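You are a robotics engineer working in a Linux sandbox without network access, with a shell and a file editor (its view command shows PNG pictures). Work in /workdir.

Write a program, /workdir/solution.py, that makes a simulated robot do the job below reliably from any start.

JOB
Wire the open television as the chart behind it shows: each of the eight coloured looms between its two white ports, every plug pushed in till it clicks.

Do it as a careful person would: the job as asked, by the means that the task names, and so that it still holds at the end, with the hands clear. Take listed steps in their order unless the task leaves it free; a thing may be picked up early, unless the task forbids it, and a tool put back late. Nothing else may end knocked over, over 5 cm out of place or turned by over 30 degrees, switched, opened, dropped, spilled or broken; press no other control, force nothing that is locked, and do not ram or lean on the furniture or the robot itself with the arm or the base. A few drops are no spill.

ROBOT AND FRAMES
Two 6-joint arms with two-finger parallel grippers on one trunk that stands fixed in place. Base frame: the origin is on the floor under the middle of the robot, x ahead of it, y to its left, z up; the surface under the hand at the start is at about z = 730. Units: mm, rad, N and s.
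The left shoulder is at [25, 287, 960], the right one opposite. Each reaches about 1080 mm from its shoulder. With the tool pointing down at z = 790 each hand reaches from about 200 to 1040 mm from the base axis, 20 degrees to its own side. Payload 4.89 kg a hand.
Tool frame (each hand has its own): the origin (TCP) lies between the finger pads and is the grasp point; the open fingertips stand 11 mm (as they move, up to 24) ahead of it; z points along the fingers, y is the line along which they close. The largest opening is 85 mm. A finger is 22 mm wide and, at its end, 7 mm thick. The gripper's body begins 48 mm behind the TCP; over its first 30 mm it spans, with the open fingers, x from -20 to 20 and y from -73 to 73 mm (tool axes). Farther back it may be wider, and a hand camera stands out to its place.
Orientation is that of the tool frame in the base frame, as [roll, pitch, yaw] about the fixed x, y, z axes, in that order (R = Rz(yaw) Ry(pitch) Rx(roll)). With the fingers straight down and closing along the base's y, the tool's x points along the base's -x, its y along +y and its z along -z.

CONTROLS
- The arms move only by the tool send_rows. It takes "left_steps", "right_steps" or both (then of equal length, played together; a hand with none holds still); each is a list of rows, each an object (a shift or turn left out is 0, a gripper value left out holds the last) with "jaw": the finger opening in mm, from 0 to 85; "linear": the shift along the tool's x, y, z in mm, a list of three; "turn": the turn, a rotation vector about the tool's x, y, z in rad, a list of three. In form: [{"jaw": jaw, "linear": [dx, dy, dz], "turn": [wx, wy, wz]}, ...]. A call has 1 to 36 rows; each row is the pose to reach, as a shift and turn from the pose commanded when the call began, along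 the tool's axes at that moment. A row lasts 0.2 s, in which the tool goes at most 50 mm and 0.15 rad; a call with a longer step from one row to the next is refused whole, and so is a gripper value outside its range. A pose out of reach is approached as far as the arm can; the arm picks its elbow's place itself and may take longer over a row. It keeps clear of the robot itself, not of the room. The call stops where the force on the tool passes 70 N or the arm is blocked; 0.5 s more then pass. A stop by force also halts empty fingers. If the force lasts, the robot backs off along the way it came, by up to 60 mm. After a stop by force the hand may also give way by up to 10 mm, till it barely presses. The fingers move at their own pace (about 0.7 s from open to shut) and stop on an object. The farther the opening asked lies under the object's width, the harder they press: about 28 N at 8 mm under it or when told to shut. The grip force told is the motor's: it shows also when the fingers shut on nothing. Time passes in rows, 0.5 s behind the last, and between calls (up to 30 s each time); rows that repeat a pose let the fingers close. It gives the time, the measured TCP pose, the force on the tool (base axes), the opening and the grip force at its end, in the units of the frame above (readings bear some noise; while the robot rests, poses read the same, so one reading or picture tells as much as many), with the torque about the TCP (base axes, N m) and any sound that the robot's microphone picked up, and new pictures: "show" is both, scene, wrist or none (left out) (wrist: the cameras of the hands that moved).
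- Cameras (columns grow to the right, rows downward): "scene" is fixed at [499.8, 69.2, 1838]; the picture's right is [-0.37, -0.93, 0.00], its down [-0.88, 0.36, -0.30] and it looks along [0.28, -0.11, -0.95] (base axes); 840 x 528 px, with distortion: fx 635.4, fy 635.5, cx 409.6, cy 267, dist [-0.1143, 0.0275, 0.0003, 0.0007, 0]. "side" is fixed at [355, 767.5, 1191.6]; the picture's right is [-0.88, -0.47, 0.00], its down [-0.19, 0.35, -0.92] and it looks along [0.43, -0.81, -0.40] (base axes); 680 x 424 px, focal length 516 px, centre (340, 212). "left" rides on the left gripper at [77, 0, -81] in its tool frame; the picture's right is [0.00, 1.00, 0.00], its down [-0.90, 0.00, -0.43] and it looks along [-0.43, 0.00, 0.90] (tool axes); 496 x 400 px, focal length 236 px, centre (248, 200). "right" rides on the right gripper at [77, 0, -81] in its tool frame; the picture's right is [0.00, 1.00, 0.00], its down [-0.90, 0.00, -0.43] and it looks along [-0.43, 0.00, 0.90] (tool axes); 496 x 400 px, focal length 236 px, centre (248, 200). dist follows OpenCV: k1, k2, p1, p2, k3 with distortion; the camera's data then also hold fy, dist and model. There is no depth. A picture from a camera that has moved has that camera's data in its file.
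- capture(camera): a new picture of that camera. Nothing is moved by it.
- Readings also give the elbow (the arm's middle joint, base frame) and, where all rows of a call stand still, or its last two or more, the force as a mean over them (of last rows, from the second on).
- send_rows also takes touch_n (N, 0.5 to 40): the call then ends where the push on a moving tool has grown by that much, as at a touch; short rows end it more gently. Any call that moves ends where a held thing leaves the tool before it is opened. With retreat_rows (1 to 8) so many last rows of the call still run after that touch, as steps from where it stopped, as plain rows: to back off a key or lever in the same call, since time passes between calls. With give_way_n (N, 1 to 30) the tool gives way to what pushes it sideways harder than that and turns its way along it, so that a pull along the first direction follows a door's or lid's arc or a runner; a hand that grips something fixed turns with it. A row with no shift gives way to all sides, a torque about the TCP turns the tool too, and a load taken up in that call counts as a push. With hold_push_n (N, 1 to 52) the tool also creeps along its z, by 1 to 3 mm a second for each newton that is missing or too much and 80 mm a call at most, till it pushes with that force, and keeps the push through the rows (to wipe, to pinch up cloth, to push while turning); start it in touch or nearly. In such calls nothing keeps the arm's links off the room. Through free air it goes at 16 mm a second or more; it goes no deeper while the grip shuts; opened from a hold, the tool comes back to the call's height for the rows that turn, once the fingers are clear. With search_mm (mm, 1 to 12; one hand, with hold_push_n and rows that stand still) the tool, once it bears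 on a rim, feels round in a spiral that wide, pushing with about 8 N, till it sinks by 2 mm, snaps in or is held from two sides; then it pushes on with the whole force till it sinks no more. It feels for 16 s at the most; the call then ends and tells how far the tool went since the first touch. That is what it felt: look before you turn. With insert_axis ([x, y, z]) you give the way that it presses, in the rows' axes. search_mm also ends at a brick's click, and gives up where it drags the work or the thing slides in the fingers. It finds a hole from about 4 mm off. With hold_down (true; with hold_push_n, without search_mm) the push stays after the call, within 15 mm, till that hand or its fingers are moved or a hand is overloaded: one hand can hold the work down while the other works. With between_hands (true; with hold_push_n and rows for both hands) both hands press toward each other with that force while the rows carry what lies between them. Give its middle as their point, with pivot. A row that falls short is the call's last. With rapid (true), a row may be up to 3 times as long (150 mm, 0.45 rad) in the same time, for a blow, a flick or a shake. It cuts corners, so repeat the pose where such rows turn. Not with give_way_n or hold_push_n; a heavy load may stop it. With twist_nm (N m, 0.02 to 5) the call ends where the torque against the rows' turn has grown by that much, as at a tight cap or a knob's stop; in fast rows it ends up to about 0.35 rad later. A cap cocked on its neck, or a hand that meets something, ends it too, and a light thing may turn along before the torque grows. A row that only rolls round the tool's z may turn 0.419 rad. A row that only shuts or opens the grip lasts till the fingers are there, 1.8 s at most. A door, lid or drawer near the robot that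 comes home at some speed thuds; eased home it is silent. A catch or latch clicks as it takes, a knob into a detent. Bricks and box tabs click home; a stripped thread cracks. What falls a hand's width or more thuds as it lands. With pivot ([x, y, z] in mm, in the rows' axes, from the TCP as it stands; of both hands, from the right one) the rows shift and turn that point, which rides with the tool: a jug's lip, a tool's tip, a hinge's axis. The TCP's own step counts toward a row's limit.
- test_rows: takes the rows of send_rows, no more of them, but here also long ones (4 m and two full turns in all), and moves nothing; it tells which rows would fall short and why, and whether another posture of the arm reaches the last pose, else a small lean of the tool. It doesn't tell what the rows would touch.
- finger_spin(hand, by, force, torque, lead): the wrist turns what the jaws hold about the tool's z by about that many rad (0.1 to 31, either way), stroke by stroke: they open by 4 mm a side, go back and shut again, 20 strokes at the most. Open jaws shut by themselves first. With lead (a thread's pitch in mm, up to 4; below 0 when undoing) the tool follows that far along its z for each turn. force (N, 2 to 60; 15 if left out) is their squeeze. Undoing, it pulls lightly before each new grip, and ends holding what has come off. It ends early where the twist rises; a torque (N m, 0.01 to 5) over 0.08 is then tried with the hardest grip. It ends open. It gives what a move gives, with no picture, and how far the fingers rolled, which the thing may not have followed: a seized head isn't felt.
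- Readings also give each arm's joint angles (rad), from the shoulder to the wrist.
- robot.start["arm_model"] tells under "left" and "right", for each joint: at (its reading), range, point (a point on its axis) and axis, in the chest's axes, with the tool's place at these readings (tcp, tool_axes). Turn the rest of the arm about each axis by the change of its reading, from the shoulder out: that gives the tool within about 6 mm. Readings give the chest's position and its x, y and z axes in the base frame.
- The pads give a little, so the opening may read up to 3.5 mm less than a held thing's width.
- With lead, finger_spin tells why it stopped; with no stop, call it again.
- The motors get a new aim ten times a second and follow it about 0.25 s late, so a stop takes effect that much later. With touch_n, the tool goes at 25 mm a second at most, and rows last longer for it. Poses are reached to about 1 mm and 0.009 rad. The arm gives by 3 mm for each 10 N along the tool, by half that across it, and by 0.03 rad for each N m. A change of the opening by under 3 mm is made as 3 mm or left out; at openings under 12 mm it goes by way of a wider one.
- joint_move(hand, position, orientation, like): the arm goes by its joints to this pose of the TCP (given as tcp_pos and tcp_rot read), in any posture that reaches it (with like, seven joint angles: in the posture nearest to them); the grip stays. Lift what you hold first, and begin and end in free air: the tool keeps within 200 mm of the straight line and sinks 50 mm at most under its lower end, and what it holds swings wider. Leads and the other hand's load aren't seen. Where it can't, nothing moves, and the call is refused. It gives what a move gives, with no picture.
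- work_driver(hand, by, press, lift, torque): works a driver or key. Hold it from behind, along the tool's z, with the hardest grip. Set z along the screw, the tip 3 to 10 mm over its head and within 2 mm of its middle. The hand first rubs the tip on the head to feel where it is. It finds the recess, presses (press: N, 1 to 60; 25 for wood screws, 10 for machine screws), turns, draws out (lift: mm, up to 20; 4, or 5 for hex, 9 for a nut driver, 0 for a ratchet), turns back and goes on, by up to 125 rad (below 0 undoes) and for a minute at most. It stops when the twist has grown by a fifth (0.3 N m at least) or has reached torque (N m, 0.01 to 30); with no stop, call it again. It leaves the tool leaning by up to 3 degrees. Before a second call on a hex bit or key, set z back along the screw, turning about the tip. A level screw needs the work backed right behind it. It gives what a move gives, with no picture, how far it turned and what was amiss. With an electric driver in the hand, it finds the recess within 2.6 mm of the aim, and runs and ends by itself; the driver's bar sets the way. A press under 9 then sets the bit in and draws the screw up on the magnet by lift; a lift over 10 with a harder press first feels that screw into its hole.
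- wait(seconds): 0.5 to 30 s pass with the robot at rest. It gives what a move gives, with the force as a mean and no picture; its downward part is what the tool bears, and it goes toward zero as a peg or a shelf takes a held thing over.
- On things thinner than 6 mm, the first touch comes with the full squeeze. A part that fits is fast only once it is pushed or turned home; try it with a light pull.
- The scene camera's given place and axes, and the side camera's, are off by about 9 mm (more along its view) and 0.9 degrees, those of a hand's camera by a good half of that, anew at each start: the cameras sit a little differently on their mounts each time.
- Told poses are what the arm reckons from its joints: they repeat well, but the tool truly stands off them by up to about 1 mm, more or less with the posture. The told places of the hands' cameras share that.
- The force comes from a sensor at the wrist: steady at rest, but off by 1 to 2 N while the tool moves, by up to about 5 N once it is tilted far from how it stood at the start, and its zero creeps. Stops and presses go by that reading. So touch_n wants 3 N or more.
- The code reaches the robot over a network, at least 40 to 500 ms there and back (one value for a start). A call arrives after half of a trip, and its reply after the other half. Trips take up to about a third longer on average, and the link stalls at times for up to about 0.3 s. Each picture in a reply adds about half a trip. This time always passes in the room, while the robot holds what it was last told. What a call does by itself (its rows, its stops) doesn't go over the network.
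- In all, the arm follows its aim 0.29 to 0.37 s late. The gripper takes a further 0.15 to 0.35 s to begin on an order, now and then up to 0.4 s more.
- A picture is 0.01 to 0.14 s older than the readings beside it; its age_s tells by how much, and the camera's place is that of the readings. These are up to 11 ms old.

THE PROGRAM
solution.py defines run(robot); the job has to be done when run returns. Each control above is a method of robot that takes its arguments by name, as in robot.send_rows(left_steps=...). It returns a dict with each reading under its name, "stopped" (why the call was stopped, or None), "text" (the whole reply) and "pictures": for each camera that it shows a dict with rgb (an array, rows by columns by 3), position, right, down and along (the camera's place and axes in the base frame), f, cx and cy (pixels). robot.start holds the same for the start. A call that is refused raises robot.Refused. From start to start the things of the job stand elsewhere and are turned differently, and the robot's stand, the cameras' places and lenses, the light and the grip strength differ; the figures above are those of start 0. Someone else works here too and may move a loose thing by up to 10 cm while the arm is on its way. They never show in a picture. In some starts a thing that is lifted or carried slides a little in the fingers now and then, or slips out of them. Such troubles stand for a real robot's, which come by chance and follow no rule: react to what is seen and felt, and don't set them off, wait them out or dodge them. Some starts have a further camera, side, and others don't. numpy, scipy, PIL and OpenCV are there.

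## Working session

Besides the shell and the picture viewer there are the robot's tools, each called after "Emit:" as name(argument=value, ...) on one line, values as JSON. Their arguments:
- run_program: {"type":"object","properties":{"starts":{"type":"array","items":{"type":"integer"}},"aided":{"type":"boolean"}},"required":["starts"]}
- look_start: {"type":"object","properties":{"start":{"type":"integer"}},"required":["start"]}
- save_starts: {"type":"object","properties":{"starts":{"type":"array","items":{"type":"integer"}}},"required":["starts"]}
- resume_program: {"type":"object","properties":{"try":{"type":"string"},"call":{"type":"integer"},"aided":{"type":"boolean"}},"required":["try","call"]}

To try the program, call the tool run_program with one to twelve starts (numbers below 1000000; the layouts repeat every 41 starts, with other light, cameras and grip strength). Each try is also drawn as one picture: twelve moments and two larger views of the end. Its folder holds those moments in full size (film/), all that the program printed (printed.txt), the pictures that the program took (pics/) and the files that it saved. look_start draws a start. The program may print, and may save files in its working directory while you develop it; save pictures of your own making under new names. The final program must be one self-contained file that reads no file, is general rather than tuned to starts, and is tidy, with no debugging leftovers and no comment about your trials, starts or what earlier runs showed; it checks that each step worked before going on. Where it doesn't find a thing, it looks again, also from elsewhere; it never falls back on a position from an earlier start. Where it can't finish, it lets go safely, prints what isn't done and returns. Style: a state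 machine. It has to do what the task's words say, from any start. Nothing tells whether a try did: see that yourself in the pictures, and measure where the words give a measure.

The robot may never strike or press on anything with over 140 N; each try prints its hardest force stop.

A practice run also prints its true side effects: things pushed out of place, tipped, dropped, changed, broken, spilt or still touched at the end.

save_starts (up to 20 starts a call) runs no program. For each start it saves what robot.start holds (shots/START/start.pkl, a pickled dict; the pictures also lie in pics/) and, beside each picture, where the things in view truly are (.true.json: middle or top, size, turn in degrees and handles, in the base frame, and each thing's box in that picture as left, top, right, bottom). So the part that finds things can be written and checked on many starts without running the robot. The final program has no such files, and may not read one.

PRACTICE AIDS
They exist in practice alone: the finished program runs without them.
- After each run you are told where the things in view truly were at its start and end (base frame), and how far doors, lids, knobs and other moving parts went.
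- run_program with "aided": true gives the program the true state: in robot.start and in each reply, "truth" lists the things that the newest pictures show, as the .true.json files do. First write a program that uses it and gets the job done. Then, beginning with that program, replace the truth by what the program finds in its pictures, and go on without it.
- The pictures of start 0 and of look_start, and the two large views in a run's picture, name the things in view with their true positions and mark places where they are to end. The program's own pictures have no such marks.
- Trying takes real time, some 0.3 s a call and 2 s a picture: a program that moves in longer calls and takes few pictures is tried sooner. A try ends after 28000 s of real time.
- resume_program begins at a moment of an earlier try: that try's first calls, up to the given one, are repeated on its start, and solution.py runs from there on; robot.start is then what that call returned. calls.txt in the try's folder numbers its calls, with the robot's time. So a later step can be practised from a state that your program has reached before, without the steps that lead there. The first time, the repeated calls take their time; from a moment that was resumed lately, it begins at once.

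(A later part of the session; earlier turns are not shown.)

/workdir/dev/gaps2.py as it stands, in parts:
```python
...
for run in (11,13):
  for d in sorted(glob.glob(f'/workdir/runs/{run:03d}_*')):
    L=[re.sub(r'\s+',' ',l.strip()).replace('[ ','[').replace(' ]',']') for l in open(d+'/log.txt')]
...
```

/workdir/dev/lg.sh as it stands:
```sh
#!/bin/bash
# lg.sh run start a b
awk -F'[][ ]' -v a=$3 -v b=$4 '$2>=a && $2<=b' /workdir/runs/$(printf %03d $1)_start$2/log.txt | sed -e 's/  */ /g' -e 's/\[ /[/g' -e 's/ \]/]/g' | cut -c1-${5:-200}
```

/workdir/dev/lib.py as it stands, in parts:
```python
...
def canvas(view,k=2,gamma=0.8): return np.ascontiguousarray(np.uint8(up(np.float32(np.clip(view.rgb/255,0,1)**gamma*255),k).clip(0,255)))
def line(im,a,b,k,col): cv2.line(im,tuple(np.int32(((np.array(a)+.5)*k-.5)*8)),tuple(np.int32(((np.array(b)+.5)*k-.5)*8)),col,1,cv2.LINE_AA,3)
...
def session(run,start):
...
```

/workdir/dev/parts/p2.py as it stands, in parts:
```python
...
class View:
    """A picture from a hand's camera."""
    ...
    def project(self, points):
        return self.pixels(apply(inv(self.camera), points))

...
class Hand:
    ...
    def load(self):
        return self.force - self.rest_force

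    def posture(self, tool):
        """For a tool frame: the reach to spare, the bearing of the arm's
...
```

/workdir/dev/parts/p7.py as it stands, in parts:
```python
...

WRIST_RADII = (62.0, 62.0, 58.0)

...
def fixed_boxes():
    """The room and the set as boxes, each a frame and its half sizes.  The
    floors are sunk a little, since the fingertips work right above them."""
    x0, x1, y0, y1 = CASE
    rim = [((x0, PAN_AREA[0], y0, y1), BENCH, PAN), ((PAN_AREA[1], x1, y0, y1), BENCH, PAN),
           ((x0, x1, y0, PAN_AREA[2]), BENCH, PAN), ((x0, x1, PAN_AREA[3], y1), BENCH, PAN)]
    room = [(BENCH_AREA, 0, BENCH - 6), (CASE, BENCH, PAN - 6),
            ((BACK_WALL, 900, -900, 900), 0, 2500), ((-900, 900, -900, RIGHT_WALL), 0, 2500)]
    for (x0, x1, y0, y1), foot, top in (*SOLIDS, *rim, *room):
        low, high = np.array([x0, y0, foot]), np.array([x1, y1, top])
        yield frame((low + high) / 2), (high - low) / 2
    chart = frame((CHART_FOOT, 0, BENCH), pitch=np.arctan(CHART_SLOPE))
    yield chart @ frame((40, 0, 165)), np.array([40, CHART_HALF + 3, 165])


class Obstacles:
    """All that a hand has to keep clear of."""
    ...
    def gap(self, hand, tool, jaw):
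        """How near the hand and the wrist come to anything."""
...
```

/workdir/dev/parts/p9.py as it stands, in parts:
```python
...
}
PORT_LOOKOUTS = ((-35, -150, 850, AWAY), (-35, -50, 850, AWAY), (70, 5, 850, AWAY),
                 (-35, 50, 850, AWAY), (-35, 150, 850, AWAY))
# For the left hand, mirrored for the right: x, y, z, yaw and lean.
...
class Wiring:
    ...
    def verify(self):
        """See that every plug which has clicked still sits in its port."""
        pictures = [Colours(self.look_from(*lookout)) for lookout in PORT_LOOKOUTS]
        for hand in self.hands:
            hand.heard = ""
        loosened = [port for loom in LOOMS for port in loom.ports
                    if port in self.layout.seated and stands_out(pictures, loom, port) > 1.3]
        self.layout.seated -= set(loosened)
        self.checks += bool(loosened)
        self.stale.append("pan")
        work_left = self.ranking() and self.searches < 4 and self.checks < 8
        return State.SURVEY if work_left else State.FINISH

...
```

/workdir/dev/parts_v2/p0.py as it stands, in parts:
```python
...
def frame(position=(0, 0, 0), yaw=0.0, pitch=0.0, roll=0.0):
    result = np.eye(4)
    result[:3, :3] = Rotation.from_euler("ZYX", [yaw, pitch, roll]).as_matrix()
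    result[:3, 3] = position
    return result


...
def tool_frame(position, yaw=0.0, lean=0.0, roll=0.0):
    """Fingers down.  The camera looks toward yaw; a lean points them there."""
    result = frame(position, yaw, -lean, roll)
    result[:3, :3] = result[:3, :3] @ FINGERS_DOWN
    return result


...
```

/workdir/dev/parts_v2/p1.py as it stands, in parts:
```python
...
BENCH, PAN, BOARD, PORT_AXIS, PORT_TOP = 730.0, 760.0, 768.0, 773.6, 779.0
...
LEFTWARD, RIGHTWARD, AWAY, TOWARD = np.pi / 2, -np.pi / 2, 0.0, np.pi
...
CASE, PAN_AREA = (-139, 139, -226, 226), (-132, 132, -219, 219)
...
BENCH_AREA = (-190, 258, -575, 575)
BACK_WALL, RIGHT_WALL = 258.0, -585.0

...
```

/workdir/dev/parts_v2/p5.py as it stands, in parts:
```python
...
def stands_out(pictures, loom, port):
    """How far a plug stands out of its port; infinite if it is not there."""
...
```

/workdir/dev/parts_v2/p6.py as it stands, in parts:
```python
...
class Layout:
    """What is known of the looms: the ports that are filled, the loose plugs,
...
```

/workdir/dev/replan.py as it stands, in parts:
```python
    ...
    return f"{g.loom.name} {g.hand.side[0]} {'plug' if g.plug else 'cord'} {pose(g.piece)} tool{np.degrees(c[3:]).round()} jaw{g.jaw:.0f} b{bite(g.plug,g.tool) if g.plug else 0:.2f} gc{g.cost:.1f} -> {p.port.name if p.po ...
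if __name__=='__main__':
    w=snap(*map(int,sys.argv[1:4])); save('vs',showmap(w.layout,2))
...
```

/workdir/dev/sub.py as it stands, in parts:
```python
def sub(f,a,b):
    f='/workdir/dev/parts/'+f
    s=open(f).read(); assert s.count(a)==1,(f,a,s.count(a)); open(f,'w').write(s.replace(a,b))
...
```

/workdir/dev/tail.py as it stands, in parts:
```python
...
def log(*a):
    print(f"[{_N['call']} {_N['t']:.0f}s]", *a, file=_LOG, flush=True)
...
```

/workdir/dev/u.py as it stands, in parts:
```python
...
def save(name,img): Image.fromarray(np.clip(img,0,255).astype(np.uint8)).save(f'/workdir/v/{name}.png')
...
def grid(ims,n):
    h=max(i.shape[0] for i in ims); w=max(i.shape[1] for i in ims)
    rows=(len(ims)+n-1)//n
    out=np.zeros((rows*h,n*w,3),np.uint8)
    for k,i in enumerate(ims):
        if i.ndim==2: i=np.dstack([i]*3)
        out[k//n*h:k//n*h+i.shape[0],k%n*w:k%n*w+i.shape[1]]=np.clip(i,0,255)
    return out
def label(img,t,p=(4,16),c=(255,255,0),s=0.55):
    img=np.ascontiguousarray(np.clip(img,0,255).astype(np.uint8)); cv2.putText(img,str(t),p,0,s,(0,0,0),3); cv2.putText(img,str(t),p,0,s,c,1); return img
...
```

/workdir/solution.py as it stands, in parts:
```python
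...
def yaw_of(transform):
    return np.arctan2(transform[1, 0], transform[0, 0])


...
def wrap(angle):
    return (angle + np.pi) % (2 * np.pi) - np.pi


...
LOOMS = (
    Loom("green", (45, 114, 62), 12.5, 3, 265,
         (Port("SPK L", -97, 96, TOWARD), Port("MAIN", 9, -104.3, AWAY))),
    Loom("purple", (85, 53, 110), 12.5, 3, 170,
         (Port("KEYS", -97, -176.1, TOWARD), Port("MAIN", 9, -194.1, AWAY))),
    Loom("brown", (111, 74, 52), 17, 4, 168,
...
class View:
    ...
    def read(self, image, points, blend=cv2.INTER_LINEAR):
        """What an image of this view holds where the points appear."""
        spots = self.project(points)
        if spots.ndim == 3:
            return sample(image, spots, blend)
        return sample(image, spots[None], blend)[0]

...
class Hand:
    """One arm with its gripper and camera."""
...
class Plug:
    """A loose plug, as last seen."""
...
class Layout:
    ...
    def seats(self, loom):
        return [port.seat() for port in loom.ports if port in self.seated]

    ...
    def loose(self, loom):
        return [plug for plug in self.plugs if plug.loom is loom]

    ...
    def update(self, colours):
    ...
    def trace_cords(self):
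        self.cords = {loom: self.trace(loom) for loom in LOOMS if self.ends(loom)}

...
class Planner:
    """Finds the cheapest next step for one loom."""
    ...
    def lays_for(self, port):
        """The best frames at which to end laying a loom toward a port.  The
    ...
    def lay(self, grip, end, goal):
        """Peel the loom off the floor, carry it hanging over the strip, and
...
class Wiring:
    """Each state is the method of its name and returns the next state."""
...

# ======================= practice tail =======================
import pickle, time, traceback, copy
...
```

```bash
cd /workdir/dev; ./lg.sh 13 23 398 412 230; grep -n -i blocked ../runs/01[013]_*/log.txt | cut -c1-220; sed -n '405,409p' ../runs/013_start23/calls.txt | cut -c1-600; python - <<'EOF'
from lib import *
H,view=session(13,23); h=H['right']; O=Obstacles(Layout())
print(inv(h.base_to_tv)[:3,3])
for p in ([-107.8,-447.1,757.5,-17.6,19.4,0],[-45.7,-452.5,874.8,-17.5,19.2,-0.4]):
    T=tool_frame(p[:3],*np.radians(p[3:])); print(h.posture(T),O.gap(h,T,13))
EOF
```

```text
[399 890s] view 105 r [-103. -445. 808.]
[401 892s] view 106 r [-39. -406. 786.]
[401 892s] measured ('[-111.9 -446.1 735.3][162.4 0.3 2.9]', 1.7, '')
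[401 892s] plan yellow r plug [-111.9 -446.1 735.3][162.4 0.3 0.] tool[-18. 19. -0.] jaw26 b0.52 gc0.6 -> SPK R lay-156 c0.9
[401 892s] GRASP 8 
[402 896s] r 4 [-107.7 -446.3 797.9] [-17.6 19. -0.1] F [-0. -0.1 -0.3] jaw 25.7 
[403 898s] r 2 touch6 [-107.9 -447. 766.4] [-17.6 19.4 0.] F [0.1 -0.7 0.5] jaw 25.7 
[404 900s] r 2 touch4 [-107.8 -447.1 757.6] [-17.6 19.4 0.] F [-0.6 -1. 0.2] jaw 25.7 
[405 902s] r 4 [-107.8 -447.1 757.5] [-17.6 19.4 0.] F [-0.7 -1. 0.3] jaw 13.3 
[406 902s] view 107 r [-108. -447. 758.]
[406 902s] held 0.5 [0.46 -0.03 0.15 -0.01 -0.02 -0.29] 0.65 
[406 902s] held 3 [2.8 0.02 1.89 0.64 -1.21 -0.4] 0.75 
[406 902s] CARRY 8 
[407 905s] r 9 [-45.7 -452.5 874.8] [-17.5 19.2 -0.4] F [-0.3 -0.7 -0.4] jaw 13.3 the arm was blocked; the commanded pose is now the
[407 905s] !! 407:CARRY>PUT_DOWN(yellow)
[407 905s] PUT_DOWN 8 
[408 915s] r 6 touch8 [-44.8 -372.7 759.2] [-17.6 19.2 0.2] F [-0.7 -0.3 0.] jaw 12.8 
[408 915s] RELEASE 8 
[409 917s] r 4 [-44.9 -372.7 759.2] [-17.6 19.2 0.2] F [-0.6 -0.1 0.2] jaw 20.7 
[410 918s] r 2 [-45.4 -372.7 803.9] [-17.6 19.1 0.2] F [0.4 -0.9 -0.9] jaw 20.7 
[410 918s] SURVEY 8 ['pan', 'right']
[412 921s] view 108 r [0. 0. 889.]
../runs/013_start23/log.txt:622:[407 905s]     r 9  [ -45.7 -452.5  874.8] [-17.5  19.2  -0.4] F [-0.3 -0.7 -0.4] jaw 13.3  the arm was blocked; the commanded pose is now the
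405 902.0 s send_rows
406 902.2 s capture
407 905.4 s send_rows
408 914.8 s send_rows
409 916.8 s send_rows
[ 833.666 -165.137   -0.003]
(np.float64(312.67232574623074), np.float64(-0.500462929847036), np.float64(0.1825600062232548), array([[-184.408, -422.799,  985.722],
       [-267.344, -377.441,  953.053],
       [-331.677, -495.074,  953.053]])) 7.2088837585367855
(np.float64(238.5325944607996), np.float64(-0.4599224151027339), np.float64(0.1459736956718044), array([[-121.08 , -426.962, 1103.296],
       [-205.796, -384.998, 1070.658],
       [-265.309, -505.141, 1070.658]])) 21.858708576659865
```

```bash
cd /workdir; ls runs/013_start23 | grep -v -E '^(v|s)[0-9]' ; ls runs/013_start23/film | head -30; ls shots/23/pics; ls runs/013_start23/pics | head -5
```

```text
cal.pkl
calls.txt
film
film.png
log.txt
pics
printed.txt
solution.py
00_0s.png
01_37s.png
02_87s.png
03_145s.png
04_243s.png
05_365s.png
06_567s.png
07_791s.png
08_977s.png
09_1148s.png
10_1416s.png
11_1652s.png
000_left.json
000_left.png
000_left.true.json
000_right.json
000_right.png
000_right.true.json
000_scene.json
000_scene.png
000_scene.true.json
000_side.json
000_side.png
000_side.true.json
000_left.json
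000_left.png
000_right.json
000_right.png
000_scene.json
```

```bash
cd /workdir/dev; python - <<'EOF'
from u import *
from PIL import Image
a=[np.array(Image.open(f).convert('RGB')) for f in ('../shots/23/pics/000_scene.png','../shots/23/pics/000_side.png','../runs/013_start23/film/08_977s.png','../runs/013_start23/film/05_365s.png')]
print([x.shape for x in a])
a=[cv2.resize(x,(840,528)) for x in a]
save('vs',grid(a,2))
EOF
```

```text
[(528, 840, 3), (424, 680, 3), (400, 640, 3), (400, 640, 3)]
```

View /workdir/v/vs.png

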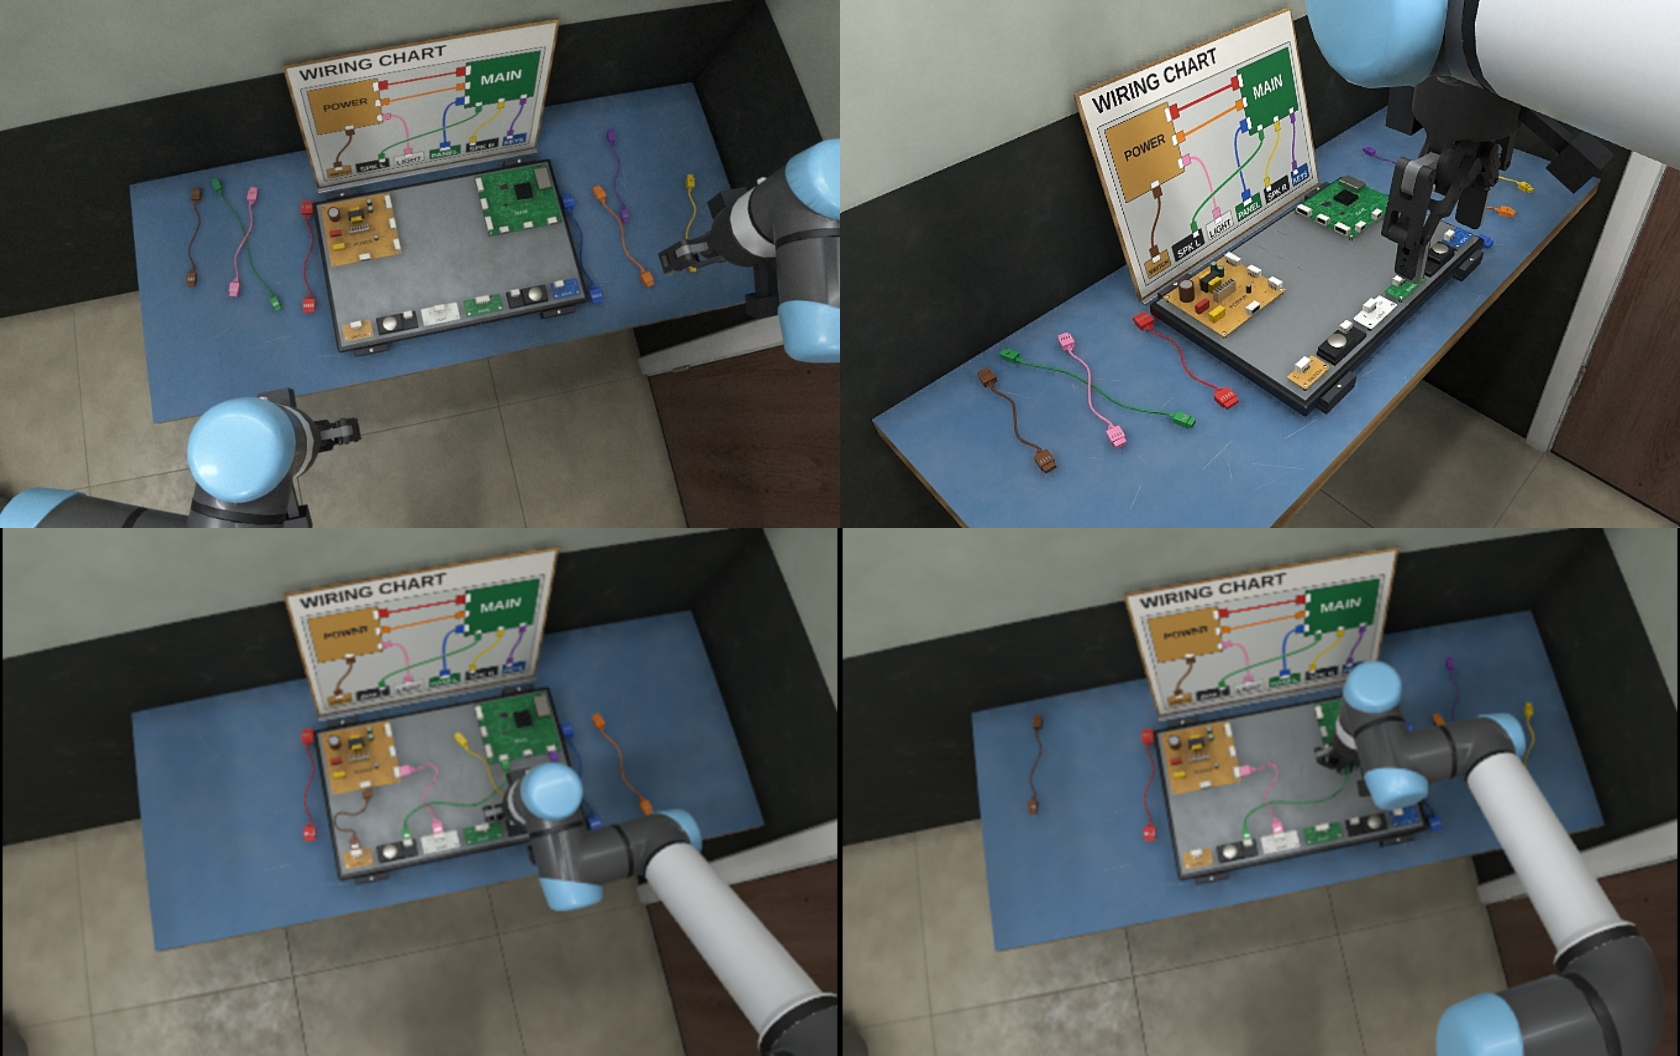

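```bash
cd /workdir/dev; python - <<'EOF'
from lib import *
from PIL import Image
import os,json
ims=[]
for n in (29,5,12,28,0,7):
    s=load(n)
    for c in ('side','right'):
        if c in s['pictures']: ims.append(label(cv2.resize(np.uint8((s['pictures'][c]['rgb']/255)**.7*255),(480,330)),f'{n} {c}'))
save('vs',grid(ims[:12],3))
EOF
```

```text
(no output)
```

View /workdir/v/vs.png

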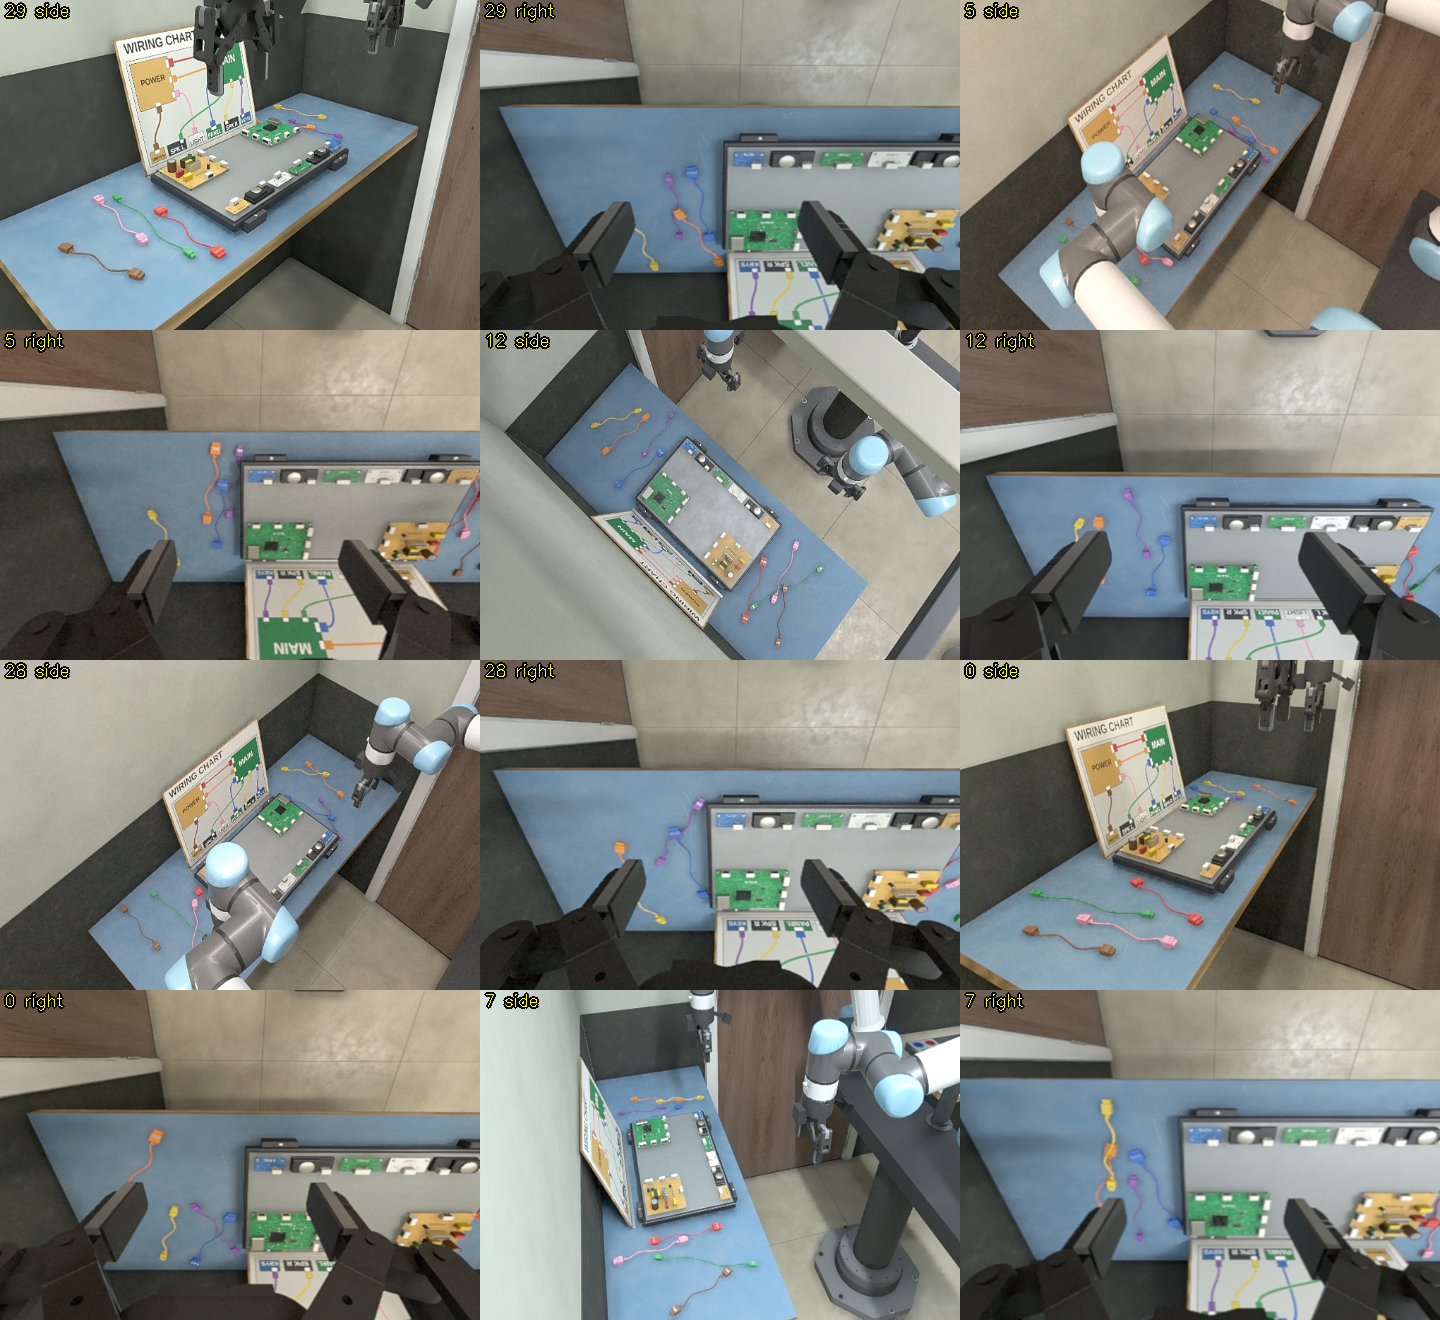

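```bash
cd /workdir/dev; python - <<'EOF'
from lib import *
ims=[]
for st in (29,5,7):
    H,view=session(13,st); h=H['right']; s=load(st); p=s['pictures']['right']
    r=s['right_tcp_rot']; v=View(h,np.float32(p['rgb']),(p['f'],p['cx'],p['cy']),frame(s['right_tcp_pos'],r[2],r[1],r[0]),85)
    im=canvas(v,3,.6)
    for x,y,c in ((-200,-585,(255,0,0)),(-220,-565,(0,255,0)),(-290,-565,(0,255,0))):
        q=v.project(np.array([(x,y,0),(x,y,800.)])); line(im,q[0],q[1],3,c)
    for y,c in ((-585,(255,0,0)),(-565,(0,255,0))):
        q=v.project(np.array([(-700,y,0),(0,y,0.)])); line(im,q[0],q[1],3,c)
    ims.append(im[:480,:600])
save('vs',grid(ims,3))
EOF
```

```text
(no output)
```

View /workdir/v/vs.png

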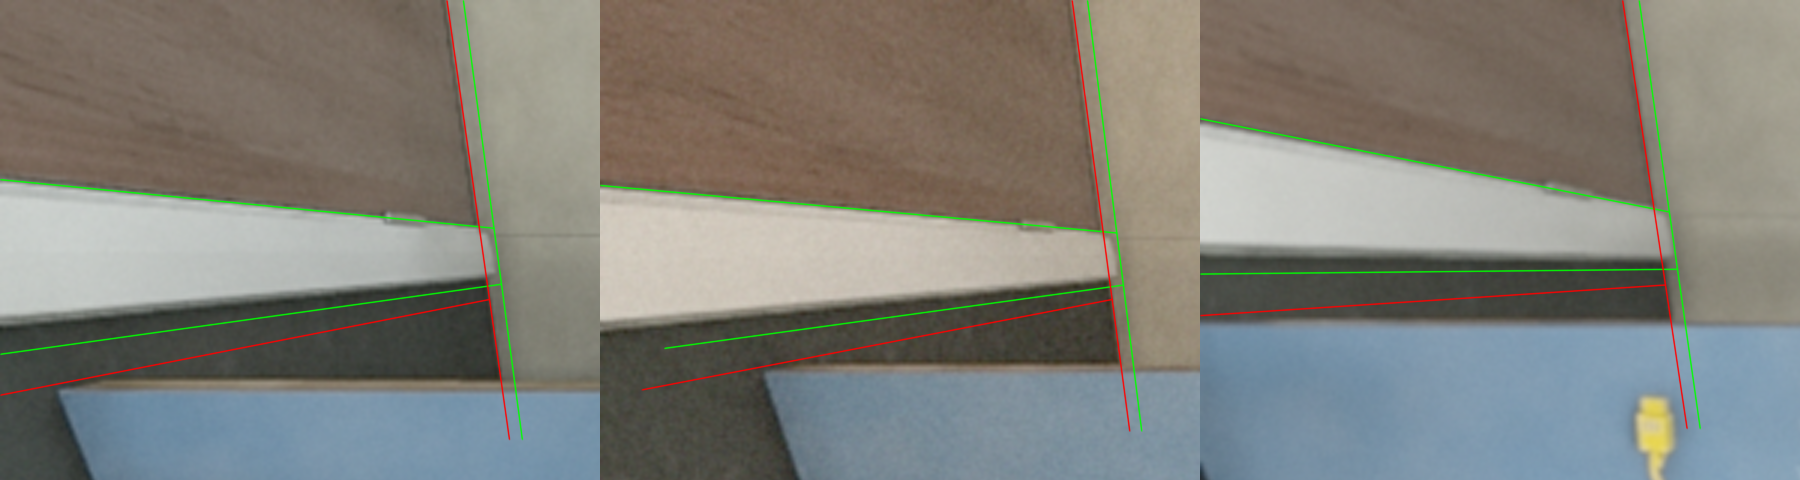

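```bash
cd /workdir/dev; python - <<'EOF'
from lib import *
import re
out=[]
for run in (11,13):
  for d in sorted(glob.glob(f'/workdir/runs/{run:03d}_*')):
    st=int(d.split('start')[1]); H,view=session(run,st); h=H['right']
    for l in open(d+'/log.txt'):
        l=re.sub(r'\s+',' ',l.strip()).replace('[ ','[').replace(' ]',']')
        m=re.search(r'\] r \d+ .*?\[(.*?)\] \[(.*?)\] F',l)
        if m:
            p,a=[np.array(m[k].split(),float) for k in (1,2)]; P=h.posture(tool_frame(p,*np.radians(a)))[3]
            out.append((P[:,1].min()+585,run,st,l.split()[0],P[2].round()))
    for f in glob.glob(d+'/v*.pkl'):
        p=pickle.load(open(f,'rb'))
        if p['side']=='right':
            P=h.posture(h.base_to_tv@p['tool'])[3]; out.append((P[:,1].min()+585,run,st,f[-18:],P[2].round()))
for o in sorted(out,key=lambda o:o[0])[:25]: print(round(o[0]),*o[1:])
EOF
cat parts/p3.py | sed -n 1,260p
```

```text
60 11 2 [350 [  64. -525. 1011.]
61 11 2 [351 [  64. -524. 1001.]
61 11 2 [352 [  64. -524. 1001.]
61 11 2 [349 [  64. -524. 1040.]
61 11 2 rt2/v099_GRASP.pkl [  64. -524. 1001.]
66 11 1 [304 [  -5. -519. 1148.]
67 11 1 1/v072_INSPECT.pkl [  -3. -518. 1035.]
67 11 1 1/v116_INSPECT.pkl [-301. -518. 1026.]
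69 11 2 2/v098_INSPECT.pkl [ -63. -516. 1078.]
70 11 2 2/v029_INSPECT.pkl [  50. -515. 1078.]
73 13 5 5/v085_INSPECT.pkl [-156. -512. 1031.]
74 13 6 [313 [-128. -511.  912.]
74 13 6 [314 [-128. -511.  912.]
75 13 6 [312 [-128. -510.  922.]
75 11 3 3/v057_INSPECT.pkl [-145. -510. 1025.]
75 13 6 [311 [-127. -510.  952.]
76 11 0 [364 [-227. -509. 1139.]
77 11 2 t2/v059_SURVEY.pkl [-109. -508. 1121.]
77 11 0 t0/v034_SURVEY.pkl [-109. -508. 1121.]
77 11 1 t1/v034_SURVEY.pkl [-109. -508. 1120.]
77 11 3 t3/v034_SURVEY.pkl [-110. -508. 1121.]
77 11 1 t1/v076_SURVEY.pkl [-111. -508. 1120.]
77 11 0 t0/v090_SURVEY.pkl [-108. -508. 1121.]
77 13 6 6/v084_INSPECT.pkl [-135. -508.  948.]
77 13 13 13/v074_SURVEY.pkl [-109. -508. 1120.]
# ---------------------------------------------------- fitting edge models

RISING, FALLING, ANY, OUTLINE = range(4)


class Edges:
    """Points along the edges of a model.  Each has its edge's direction, the
    direction across it, and the kind of change that is expected that way."""

    def __init__(self):
        self.parts = []

    def add(self, start, end, across, kind, facing=UP, spacing=2.0):
        """The edge shows to a camera on the side that it is facing."""
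        start, end = np.asarray(start, float), np.asarray(end, float)
        length = norm(end - start)
        for share in np.linspace(0, 1, max(2, int(length / spacing) + 1)):
            self.parts.append((start + share * (end - start),
                               (end - start) / length, across, facing, kind))

    def close(self):
        columns = [np.array(column) for column in zip(*self.parts)]
        self.points, self.along, self.across, self.facing, self.kind = columns
        return self


@dataclass
class Matches:
    """Model points, and the lines in a picture on which they should lie."""
    view: View
    points: np.ndarray
    normals: np.ndarray
    targets: np.ndarray
    sought: int

    def misses(self, model_to_camera):
        pixels = self.view.pixels(apply(model_to_camera, self.points))
        return np.sum((pixels - self.targets) * self.normals, axis=1)

    def share_met(self, model_to_camera, tolerance=0.8):
        met = np.abs(self.misses(model_to_camera)) < tolerance
        return met.sum() / max(self.sought, 1)


def match_edges(view, edges, visible, model_to_camera, reach, likeness=None):
    """Seek each visible edge point up to reach pixels across its edge."""
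    def pixels(points):
        return view.pixels(apply(model_to_camera, points))

    spots = pixels(edges.points)
    along = pixels(edges.points + 0.1 * edges.along) - spots
    along /= norm(along, axis=1, keepdims=True) + 1e-9
    normals = along[:, ::-1] * (1, -1)
    across = pixels(edges.points + 0.1 * edges.across) - spots
    normals *= np.sign(np.sum(normals * across, axis=1, keepdims=True))
    points, kind = edges.points[visible], edges.kind[visible, None]
    spots, along, normals = spots[visible], along[visible], normals[visible]
    if not visible.any():
        return Matches(view, points, normals, spots, 0)

    offsets = np.arange(-reach - 1, reach + 1.01, 0.25)
    lines = spots[:, None] + offsets[:, None] * normals[:, None]
    profile = np.mean([sample(view.rgb, lines + side * along[:, None])
                       for side in (-1, 0, 1)], axis=0)
    change, offsets = profile[:, 4:] - profile[:, :-4], offsets[2:-2]
    brighter = change @ (0.3, 0.5, 0.2)
    strength = np.select([kind == RISING, kind == FALLING],
                         [brighter, -brighter], norm(change, axis=2) / 1.5)
    merit = strength * np.exp(-0.5 * (offsets / reach) ** 2)
    if likeness is not None:
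        lines, step = lines[:, 2:-2], 1.5 * normals[:, None]
        inside, outside = (sample(likeness, lines + side * step)
                           for side in (1, -1))
        merit *= np.where(kind == OUTLINE, np.maximum(inside - outside, 0), 1)
    peak = np.zeros(strength.shape, bool)
    peak[:, 1:-1] = ((strength[:, 1:-1] >= strength[:, :-2])
                     & (strength[:, 1:-1] > strength[:, 2:]))
    merit = np.where(peak, merit, 0)
    best = merit.argmax(axis=1)[:, None]
    height = np.take_along_axis(strength, best, axis=1)
    weight = (np.maximum(strength - 0.6 * height, 0)
              * (np.abs(offsets - offsets[best]) < 1.3))
    offset = (weight * offsets).sum(axis=1) / (weight.sum(axis=1) + 1e-9)
    found = merit.max(axis=1) > 5
    targets = spots + offset[:, None] * normals
    return Matches(view, points[found], normals[found], targets[found],
                   len(points))


def solve_step(misses, slack, scale):
    """The nudge that best meets the edges; slack is its expected size."""
    step, slack = np.zeros(len(slack)), np.asarray(slack, float)
    for _ in range(4):
        now = misses(step)
        slopes = np.transpose([(misses(step + 1e-3 * change) - now) / 1e-3
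                               for change in np.diag(slack)])
        weight = 1 / (scale ** 2 + now ** 2) / (1 + (now / 3 / scale) ** 2)
        normal = slopes.T @ (slopes * weight[:, None]) + np.eye(len(slack))
        pull = slopes.T @ (weight * now) + step / slack
        step = step - slack * np.linalg.solve(normal, pull)
    return step


# ------------------------------------------------ finding the television

def television_edges():
    edges = Edges()
    for name, (x0, x1, y0, y1) in BOARDS.items():
        if name.startswith("SPK"):
            continue
        for start, end, inward in (((x0, y0 + 4), (x0, y1 - 4), AWAY),
                                   ((x1, y0 + 4), (x1, y1 - 4), TOWARD),
                                   ((x0 + 4, y0), (x1 - 4, y0), LEFTWARD),
                                   ((x0 + 4, y1), (x1 - 4, y1), RIGHTWARD)):
            if start[0] < 100:
                edges.add((*start, BOARD), (*end, BOARD), heading(inward), ANY,
                          heading(inward) + 0.02 * UP, spacing=6)
    for loom in LOOMS:
        for port in loom.ports:
            add_port_edges(edges, port, loom.width)
    return edges.close()


def add_port_edges(edges, port, width):
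    place = frame((port.x, port.y, BOARD), port.inward)
    inward, left = place[:3, 0], place[:3, 1]
    mouth, half, top = width / 2 - 0.75, width / 2 + 1.27, PORT_TOP - BOARD

    def add(start, end, across, kind, facing):
        edges.add(apply(place, start), apply(place, end), across, kind, facing)

    open_side = -inward - 0.4 * UP
    add((0, 1 - mouth, 1.85), (0, mouth - 1, 1.85), UP, FALLING, open_side)
    add((0, 1 - mouth, 9.7), (0, mouth - 1, 9.7), -UP, FALLING, open_side)
    add((0.94, 2 - half, top), (0.94, half - 2, top), inward, RISING,
        inward - 0.3 * UP)
    for side in (-1, 1):
        add((0, side * mouth, 3.3), (0, side * mouth, 8.2), -side * left,
            FALLING, open_side)
    if port.name == "LIGHT":
        return
    back = PORT_DEPTH - 0.94
    add((back, 2 - half, top), (back, half - 2, top), -inward, RISING,
        -inward - 0.6 * UP)
    for side in (-1, 1):
        y = side * (half - 0.94)
        add((2, y, top), (PORT_DEPTH - 2, y, top), -side * left, RISING,
            -side * left - 0.6 * UP)


TELEVISION = television_edges()


def chroma(rgb):
    logs = np.log(rgb + 4.0)
    return logs[..., :2] - logs[..., 1:]


def find_boards(view, area, yaws):
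    """The place of the orange and green boards within an area, as a frame,
    and the share of their faces that was seen there."""
    cell = 2.5
    xs, ys = np.arange(*area[:2], cell), np.arange(*area[2:], cell)
    x, y = np.meshgrid(xs, ys, indexing="ij")
    points = np.dstack([x, y, np.full_like(x, BOARD)])
    red, green = np.moveaxis(chroma(view.read(view.rgb, points)), -1, 0)
    free = view.shows(points)
    seen = {("POWER", "SWITCH"): free & (red > 0.15) & (green > 0.35),
            ("MAIN", "PANEL"): free & (red < -0.3) & (green > 0.15)}
    rows, columns = 64, 96
    x, y = np.mgrid[-rows:rows + 1, -columns:columns + 1] * cell
    best = (-np.inf, None)
    for yaw in yaws:
        u = x * np.cos(yaw) + y * np.sin(yaw)
        v = y * np.cos(yaw) - x * np.sin(yaw)
        score = faces = 0
        for names, image in seen.items():
            face = np.any([within(BOARDS[name], u, v) for name in names], 0)
            pattern = np.where(face, 1.0, -within(CASE, u, v).astype(float))
            score += cv2.matchTemplate(np.float32(image), np.float32(pattern),
                                       cv2.TM_CCORR)
            faces += face.sum()
        i, j = np.unravel_index(score.argmax(), score.shape)
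        if score[i, j] / faces > best[0]:
            best = (score[i, j] / faces,
                    frame((xs[i + rows], ys[j + columns], 0), yaw))
    return best[::-1]


def match_television(view, reach, farthest=380.0):
    camera = view.camera
    sight = camera[:3, 3] - TELEVISION.points
    visible = ((np.sum(sight * TELEVISION.facing, axis=1) > 0)
               & (norm(sight, axis=1) < farthest)
               & view.shows(TELEVISION.points))
    return match_edges(view, TELEVISION, visible, inv(camera), reach)


def register(view, slack, reaches, farthest=380.0):
    """Correct a view's pose so that the television's edges fit it."""
    for reach in reaches:
        matches = match_television(view, reach, farthest)
        view.correction = np.eye(4)
        tool, mount = view.tool, view.hand.mount
        view.correction = nudge(solve_step(
            lambda step: matches.misses(inv(tool @ nudge(step) @ mount)),
            slack, scale=reach / 3))
    return matches


def register_widely(view):
    """Register a view whose pose may be a centimetre off."""
    trials = []
    for shift in itertools.product((0, -7, 7), (0, -7, 7), (0,)):
        view.correction = frame(shift)
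        matches = register(view, [8] * 3 + [0.025] * 3, (6, 4, 3, 2, 1.5))
        trials.append((matches.share_met(inv(view.camera)), view.correction,
                       matches))
    share, view.correction, matches = max(trials, key=lambda trial: trial[0])
    return matches, share


def calibrate(hands, sightings):
    """Solve for the cameras' mounts and the television's place at once."""
    start = hands[0].base_to_tv
    mounts = [hand.mount for hand in hands]

    def adopt(step):
        for index, hand in enumerate(hands):
            hand.base_to_tv = frame(step[:3], step[3]) @ start
            hand.mount = mounts[index] @ nudge(step[4 + 6 * index:][:6])

    def misses(step):
        adopt(step)
        return np.concatenate([seen.misses(inv(seen.view.camera))
                               for seen in sightings])

    for seen in sightings:
        seen.view.correction = np.eye(4)
    for scale in (20, 2, 0.7):
        slack = [10, 10, 0.01, 0.03] + ([6] * 3 + [0.02] * 3) * len(hands)
        adopt(solve_step(misses, slack, scale))
        start, mounts = hands[0].base_to_tv, [hand.mount for hand in hands]
    return np.median(np.abs(misses(np.zeros(len(slack)))))


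def balance_white(hand, views):
    """Scale the camera's channels so that the steel pan is grey and the
    white board has a set brightness."""
    def colour(area, height):
        x, y = np.mgrid[area[0]:area[1]:3.0, area[2]:area[3]:3.0]
        points = np.dstack([x, y, np.full_like(x, height)])
        return np.median(np.vstack([view.read(view.rgb, points)[view.shows(points)]
                                    for view in views]), axis=0)

    grey = colour((-80, -10, -190, 190), PAN)
    white = colour((-125, -110, 12, 68), BOARD)
    hand.gain = np.float32(200 / grey / np.mean(white / grey))
```

```bash
cd /workdir/dev; python - <<'EOF'
from sub import *
sub('p7.py','WRIST_RADII = (62.0, 62.0, 58.0)','WRIST_RADII = (64.0, 64.0, 64.0)')
sub('p7.py','''    room = [(BENCH_AREA, 0, BENCH - 6), (CASE, BENCH, PAN - 6),
            ((BACK_WALL, 900, -900, 900), 0, 2500), ((-900, 900, -900, RIGHT_WALL), 0, 2500)]''','''    room = [(BENCH_AREA, 0, BENCH - 6), (CASE, BENCH, PAN - 6),
            *[(wall, 0, 2500) for wall in (BACK_WALL, RIGHT_WALL, DOOR)]]''')
sub('p1.py','BACK_WALL, RIGHT_WALL = 258.0, -585.0','BACK_WALL, RIGHT_WALL = (258, 900, -900, 900), (-900, 900, -900, -585)\nDOOR = (-900, -226, -900, -562)')
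sub('p9.py','''(70, 5, 850, AWAY),
                 (-35, 50''','''(75, -60, 850, AWAY),
                 (75, 65, 850, AWAY), (-35, 50''')
sub('p9.py','stands_out(pictures, loom, port) > 1.3','stands_out(pictures, loom, port) > 2.2')
EOF
grep -n "BACK_WALL\|RIGHT_WALL" parts/*; ./lg.sh 13 29 212 240 170 | grep -v 'held\|register\| l [0-9]\| r [0-9]'; python vs.py 13 29 65 66 67 13:60 14:79 14:82
```

```text
parts/p1.py:77:BACK_WALL, RIGHT_WALL = (258, 900, -900, 900), (-900, 900, -900, -585)
parts/p7.py:24:            *[(wall, 0, 2500) for wall in (BACK_WALL, RIGHT_WALL, DOOR)]]
[213 525s] !! 213:INSERT>ALIGN(brown)
[213 525s] ALIGN 6 
[214 525s] view 61 l [-69. 187. 807.]
[216 528s] INSERT 6 
[219 547s] !! 219:INSERT>ALIGN(brown)
[219 547s] ALIGN 6 
[220 547s] view 62 l [-70. 188. 807.]
[222 550s] INSERT 6 
[223 556s] RELEASE 7 
[225 559s] SURVEY 7 ['pan', 'left']
[228 566s] view 63 r [0. -0. 889.]
[231 574s] view 64 l [20. 408. 880.]
[233 576s] view 65 l [20. 290. 881.]
[233 576s] plugs yellow[228. -383.]1.6 yellow[62. -414.]1.4 blue[-69. -282.]1.3 pink[-14. 361.]1.9 pink[173. 348.]1.8 red[-153. 285.]1.7 red[35. 278.]1.6 brown[6. 71.]1.5
[233 576s] PLAN 7 
[233 576s] plan brown l cord [-18.7 128.5 762.][-72. 0. 0.] tool[-72. -0. 0.] jaw13 b0.00 gc0.7 -> [-49. 147.] lay-72 c6.3
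[233 576s] INSPECT 7 
[235 580s] view 66 l [-14. 120. 829.]
[237 581s] view 67 l [-20. 142. 816.]
[237 581s] plan brown l cord [-18. 128.5 762.][-71.4 0. 0.] tool[-71. -0. 0.] jaw13 b0.00 gc0.7 -> [-48. 147.] lay-71 c6.3
[237 581s] GRASP 7 
```

View /workdir/v/vs.png

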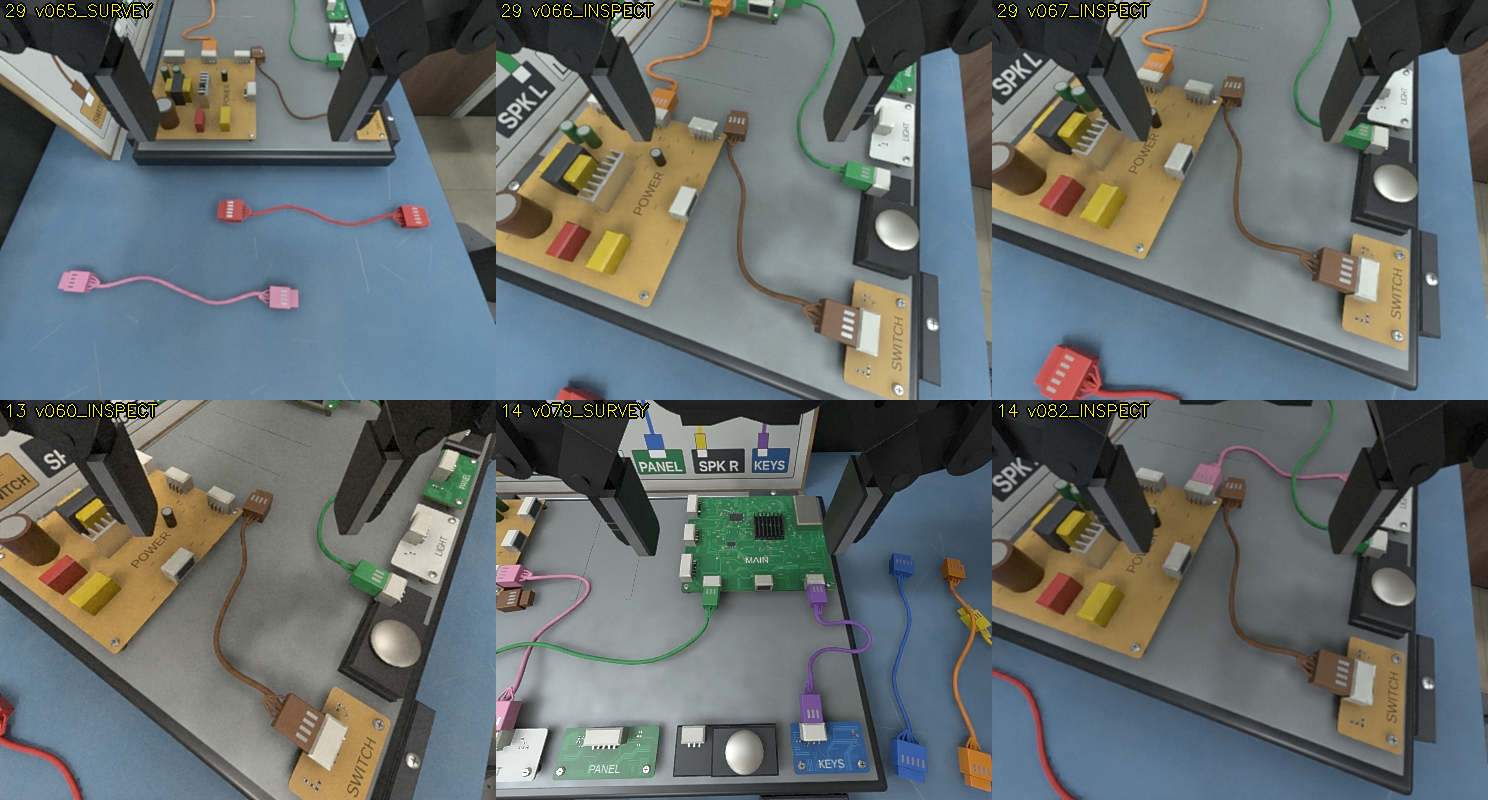

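```bash
cd /workdir/dev; cat > landfit.py <<'EOF'
# landfit.py run... : recompute the lay of each first insertion, and compare with where the far plug was then seen
import sys,glob,re,pickle,zlib,types
import numpy as np
from multiprocessing import Pool
def job(d):
    src=open(d+'/solution.py').read().split('# ======================= practice tail')[0]
    m=types.ModuleType('m'); sys.modules['m']=m; exec(compile(src,'sol','exec'),m.__dict__); g=m.__dict__
    from collections import Counter
    def snap(f):
        d=pickle.loads(zlib.decompress(open(f,'rb').read())); w=m.Wiring.__new__(m.Wiring); w.hands=[]
        for v in d['hands']:
            h=m.Hand.__new__(m.Hand); vars(h).update(v); w.hands.append(h)
        L=w.layout=m.Layout(); L.labels=d['labels'].astype(int)
        L.seated={m.LOOMS[i].ports[j] for i,j in d['seated']}; L.plugs=[m.Plug(m.LOOMS[i],f,s) for i,f,s in d['plugs']]
        w.failures=[]; return w
    S=[snap(f) for f in sorted(glob.glob(d+'/s*_PLAN.pk'))]; calls=[int(f.split('/')[-1][1:5]) for f in sorted(glob.glob(d+'/s*_PLAN.pk'))]
    log=open(d+'/log.txt').read().split('\n'); out=[]
    for a,b,c0,c1 in zip(S,S[1:],calls,calls[1:]):
        new=b.layout.seated-a.layout.seated
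        if len(new)!=1: continue
        port=new.pop(); loom=[l for l in m.LOOMS if port in l.ports][0]
        if a.layout.seats(loom): continue
        seg=[l for l in log if l.startswith('[') and c0<=int(l[1:].split()[0])<=c1]
        pl=[l for l in seg if ' plan ' in l and loom.name in l]; 
        yaw=float(re.search(r'lay(\S+)',pl[-1])[1]); a.layout.trace_cords()
        opts=m.Planner(a.layout,loom,[]).lays_for(port)
        opts=[o for o in opts if abs(m.wrap(m.yaw_of(o[1])-np.radians(yaw)))<0.02]
        far=b.layout.loose(loom)
        if opts and far: out.append((loom.name,loom.span,port.name,port.seat(),opts[0][0],opts[0][1],far[0].frame,d.split('/')[-1],sum('INSERT>' in l for l in seg)))
    return out
if __name__=='__main__':
    ds=[d for r in sys.argv[1:] for d in sorted(glob.glob(f'/workdir/runs/{int(r):03d}_*'))]
    R=sorted([x for o in Pool(6).map(job,ds) for x in o],key=lambda x:x[:3]); pickle.dump(R,open('/tmp/land.pk','wb'))
    np.set_printoptions(suppress=True,precision=0)
    for n,span,pn,seat,c,end,far,d,retry in R:
        yaw=lambda T:np.arctan2(T[1,0],T[0,0]); wrap=lambda a:(a+np.pi)%(2*np.pi)-np.pi
        turn=wrap(yaw(end)-yaw(seat)); s=np.linalg.inv(end)@seat; f=np.linalg.inv(end)@far
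        chord=span*(1-.075*turn**2); length=min(np.sqrt(chord**2-s[1,3]**2)-s[0,3],span)
        print(f"{n} {pn} {d[2:].replace('_start','/')} turn{np.degrees(turn):.0f} seat{s[:2,3]} c{c:.1f} pred{-length:.0f} err{f[0,3]+length:.0f},{f[1,3]:.0f} tw{np.degrees(wrap(yaw(f)-np.pi)):.0f} at{far[:2,3]} r{retry}")
EOF
nproc; python landfit.py 11 13
```

```text
2
```

```bash
cd /workdir/dev; ls ../runs/013_start29 | grep PLAN | head -3; python -c "
import landfit
print(len(landfit.job('/workdir/runs/013_start29')))"; python landfit.py 13; echo $?
```

```text
s0037_PLAN.pk
s0077_PLAN.pk
s0108_PLAN.pk
0
0
```

```bash
cd /workdir/dev; sed -e 's/^        if opts and far: /        print(loom.name,yaw,len(opts),len(far),[round(np.degrees(m.yaw_of(o[1]))) for o in m.Planner(a.layout,loom,[]).lays_for(port)])\n&/' -e 's/^        if len(new)!=1/        print(c0,len(a.layout.seated),len(new))\n&/' landfit.py > /tmp/lf.py; cd /tmp; python -c "
import lf
print(len(lf.job('/workdir/runs/013_start29')))" | head -20
```

```text
37 0 1
green -103.0 0 1 [100, 96, 92, 96, 92, 88, 96, 92]
77 1 1
108 2 1
orange 135.0 0 1 [-54, -50, -54, -46, -50, -50, -54, -46]
132 3 1
150 4 1
purple 81.0 0 1 [-112, -108, -100, -104, -112, -108, -108, -104]
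176 5 1
194 6 1
brown -72.0 0 1 [112, 108, 112, 100, 104, 108, 108, 116]
233 7 0
247 7 1
273 8 1
yellow 56.0 0 1 [-140, -136, -132, -140, -136, -136, -132, -132]
303 9 1
333 10 1
pink -98.0 0 1 [66, 62, 62, 66, 66, 62, 62, 58]
365 11 1
384 12 1
```

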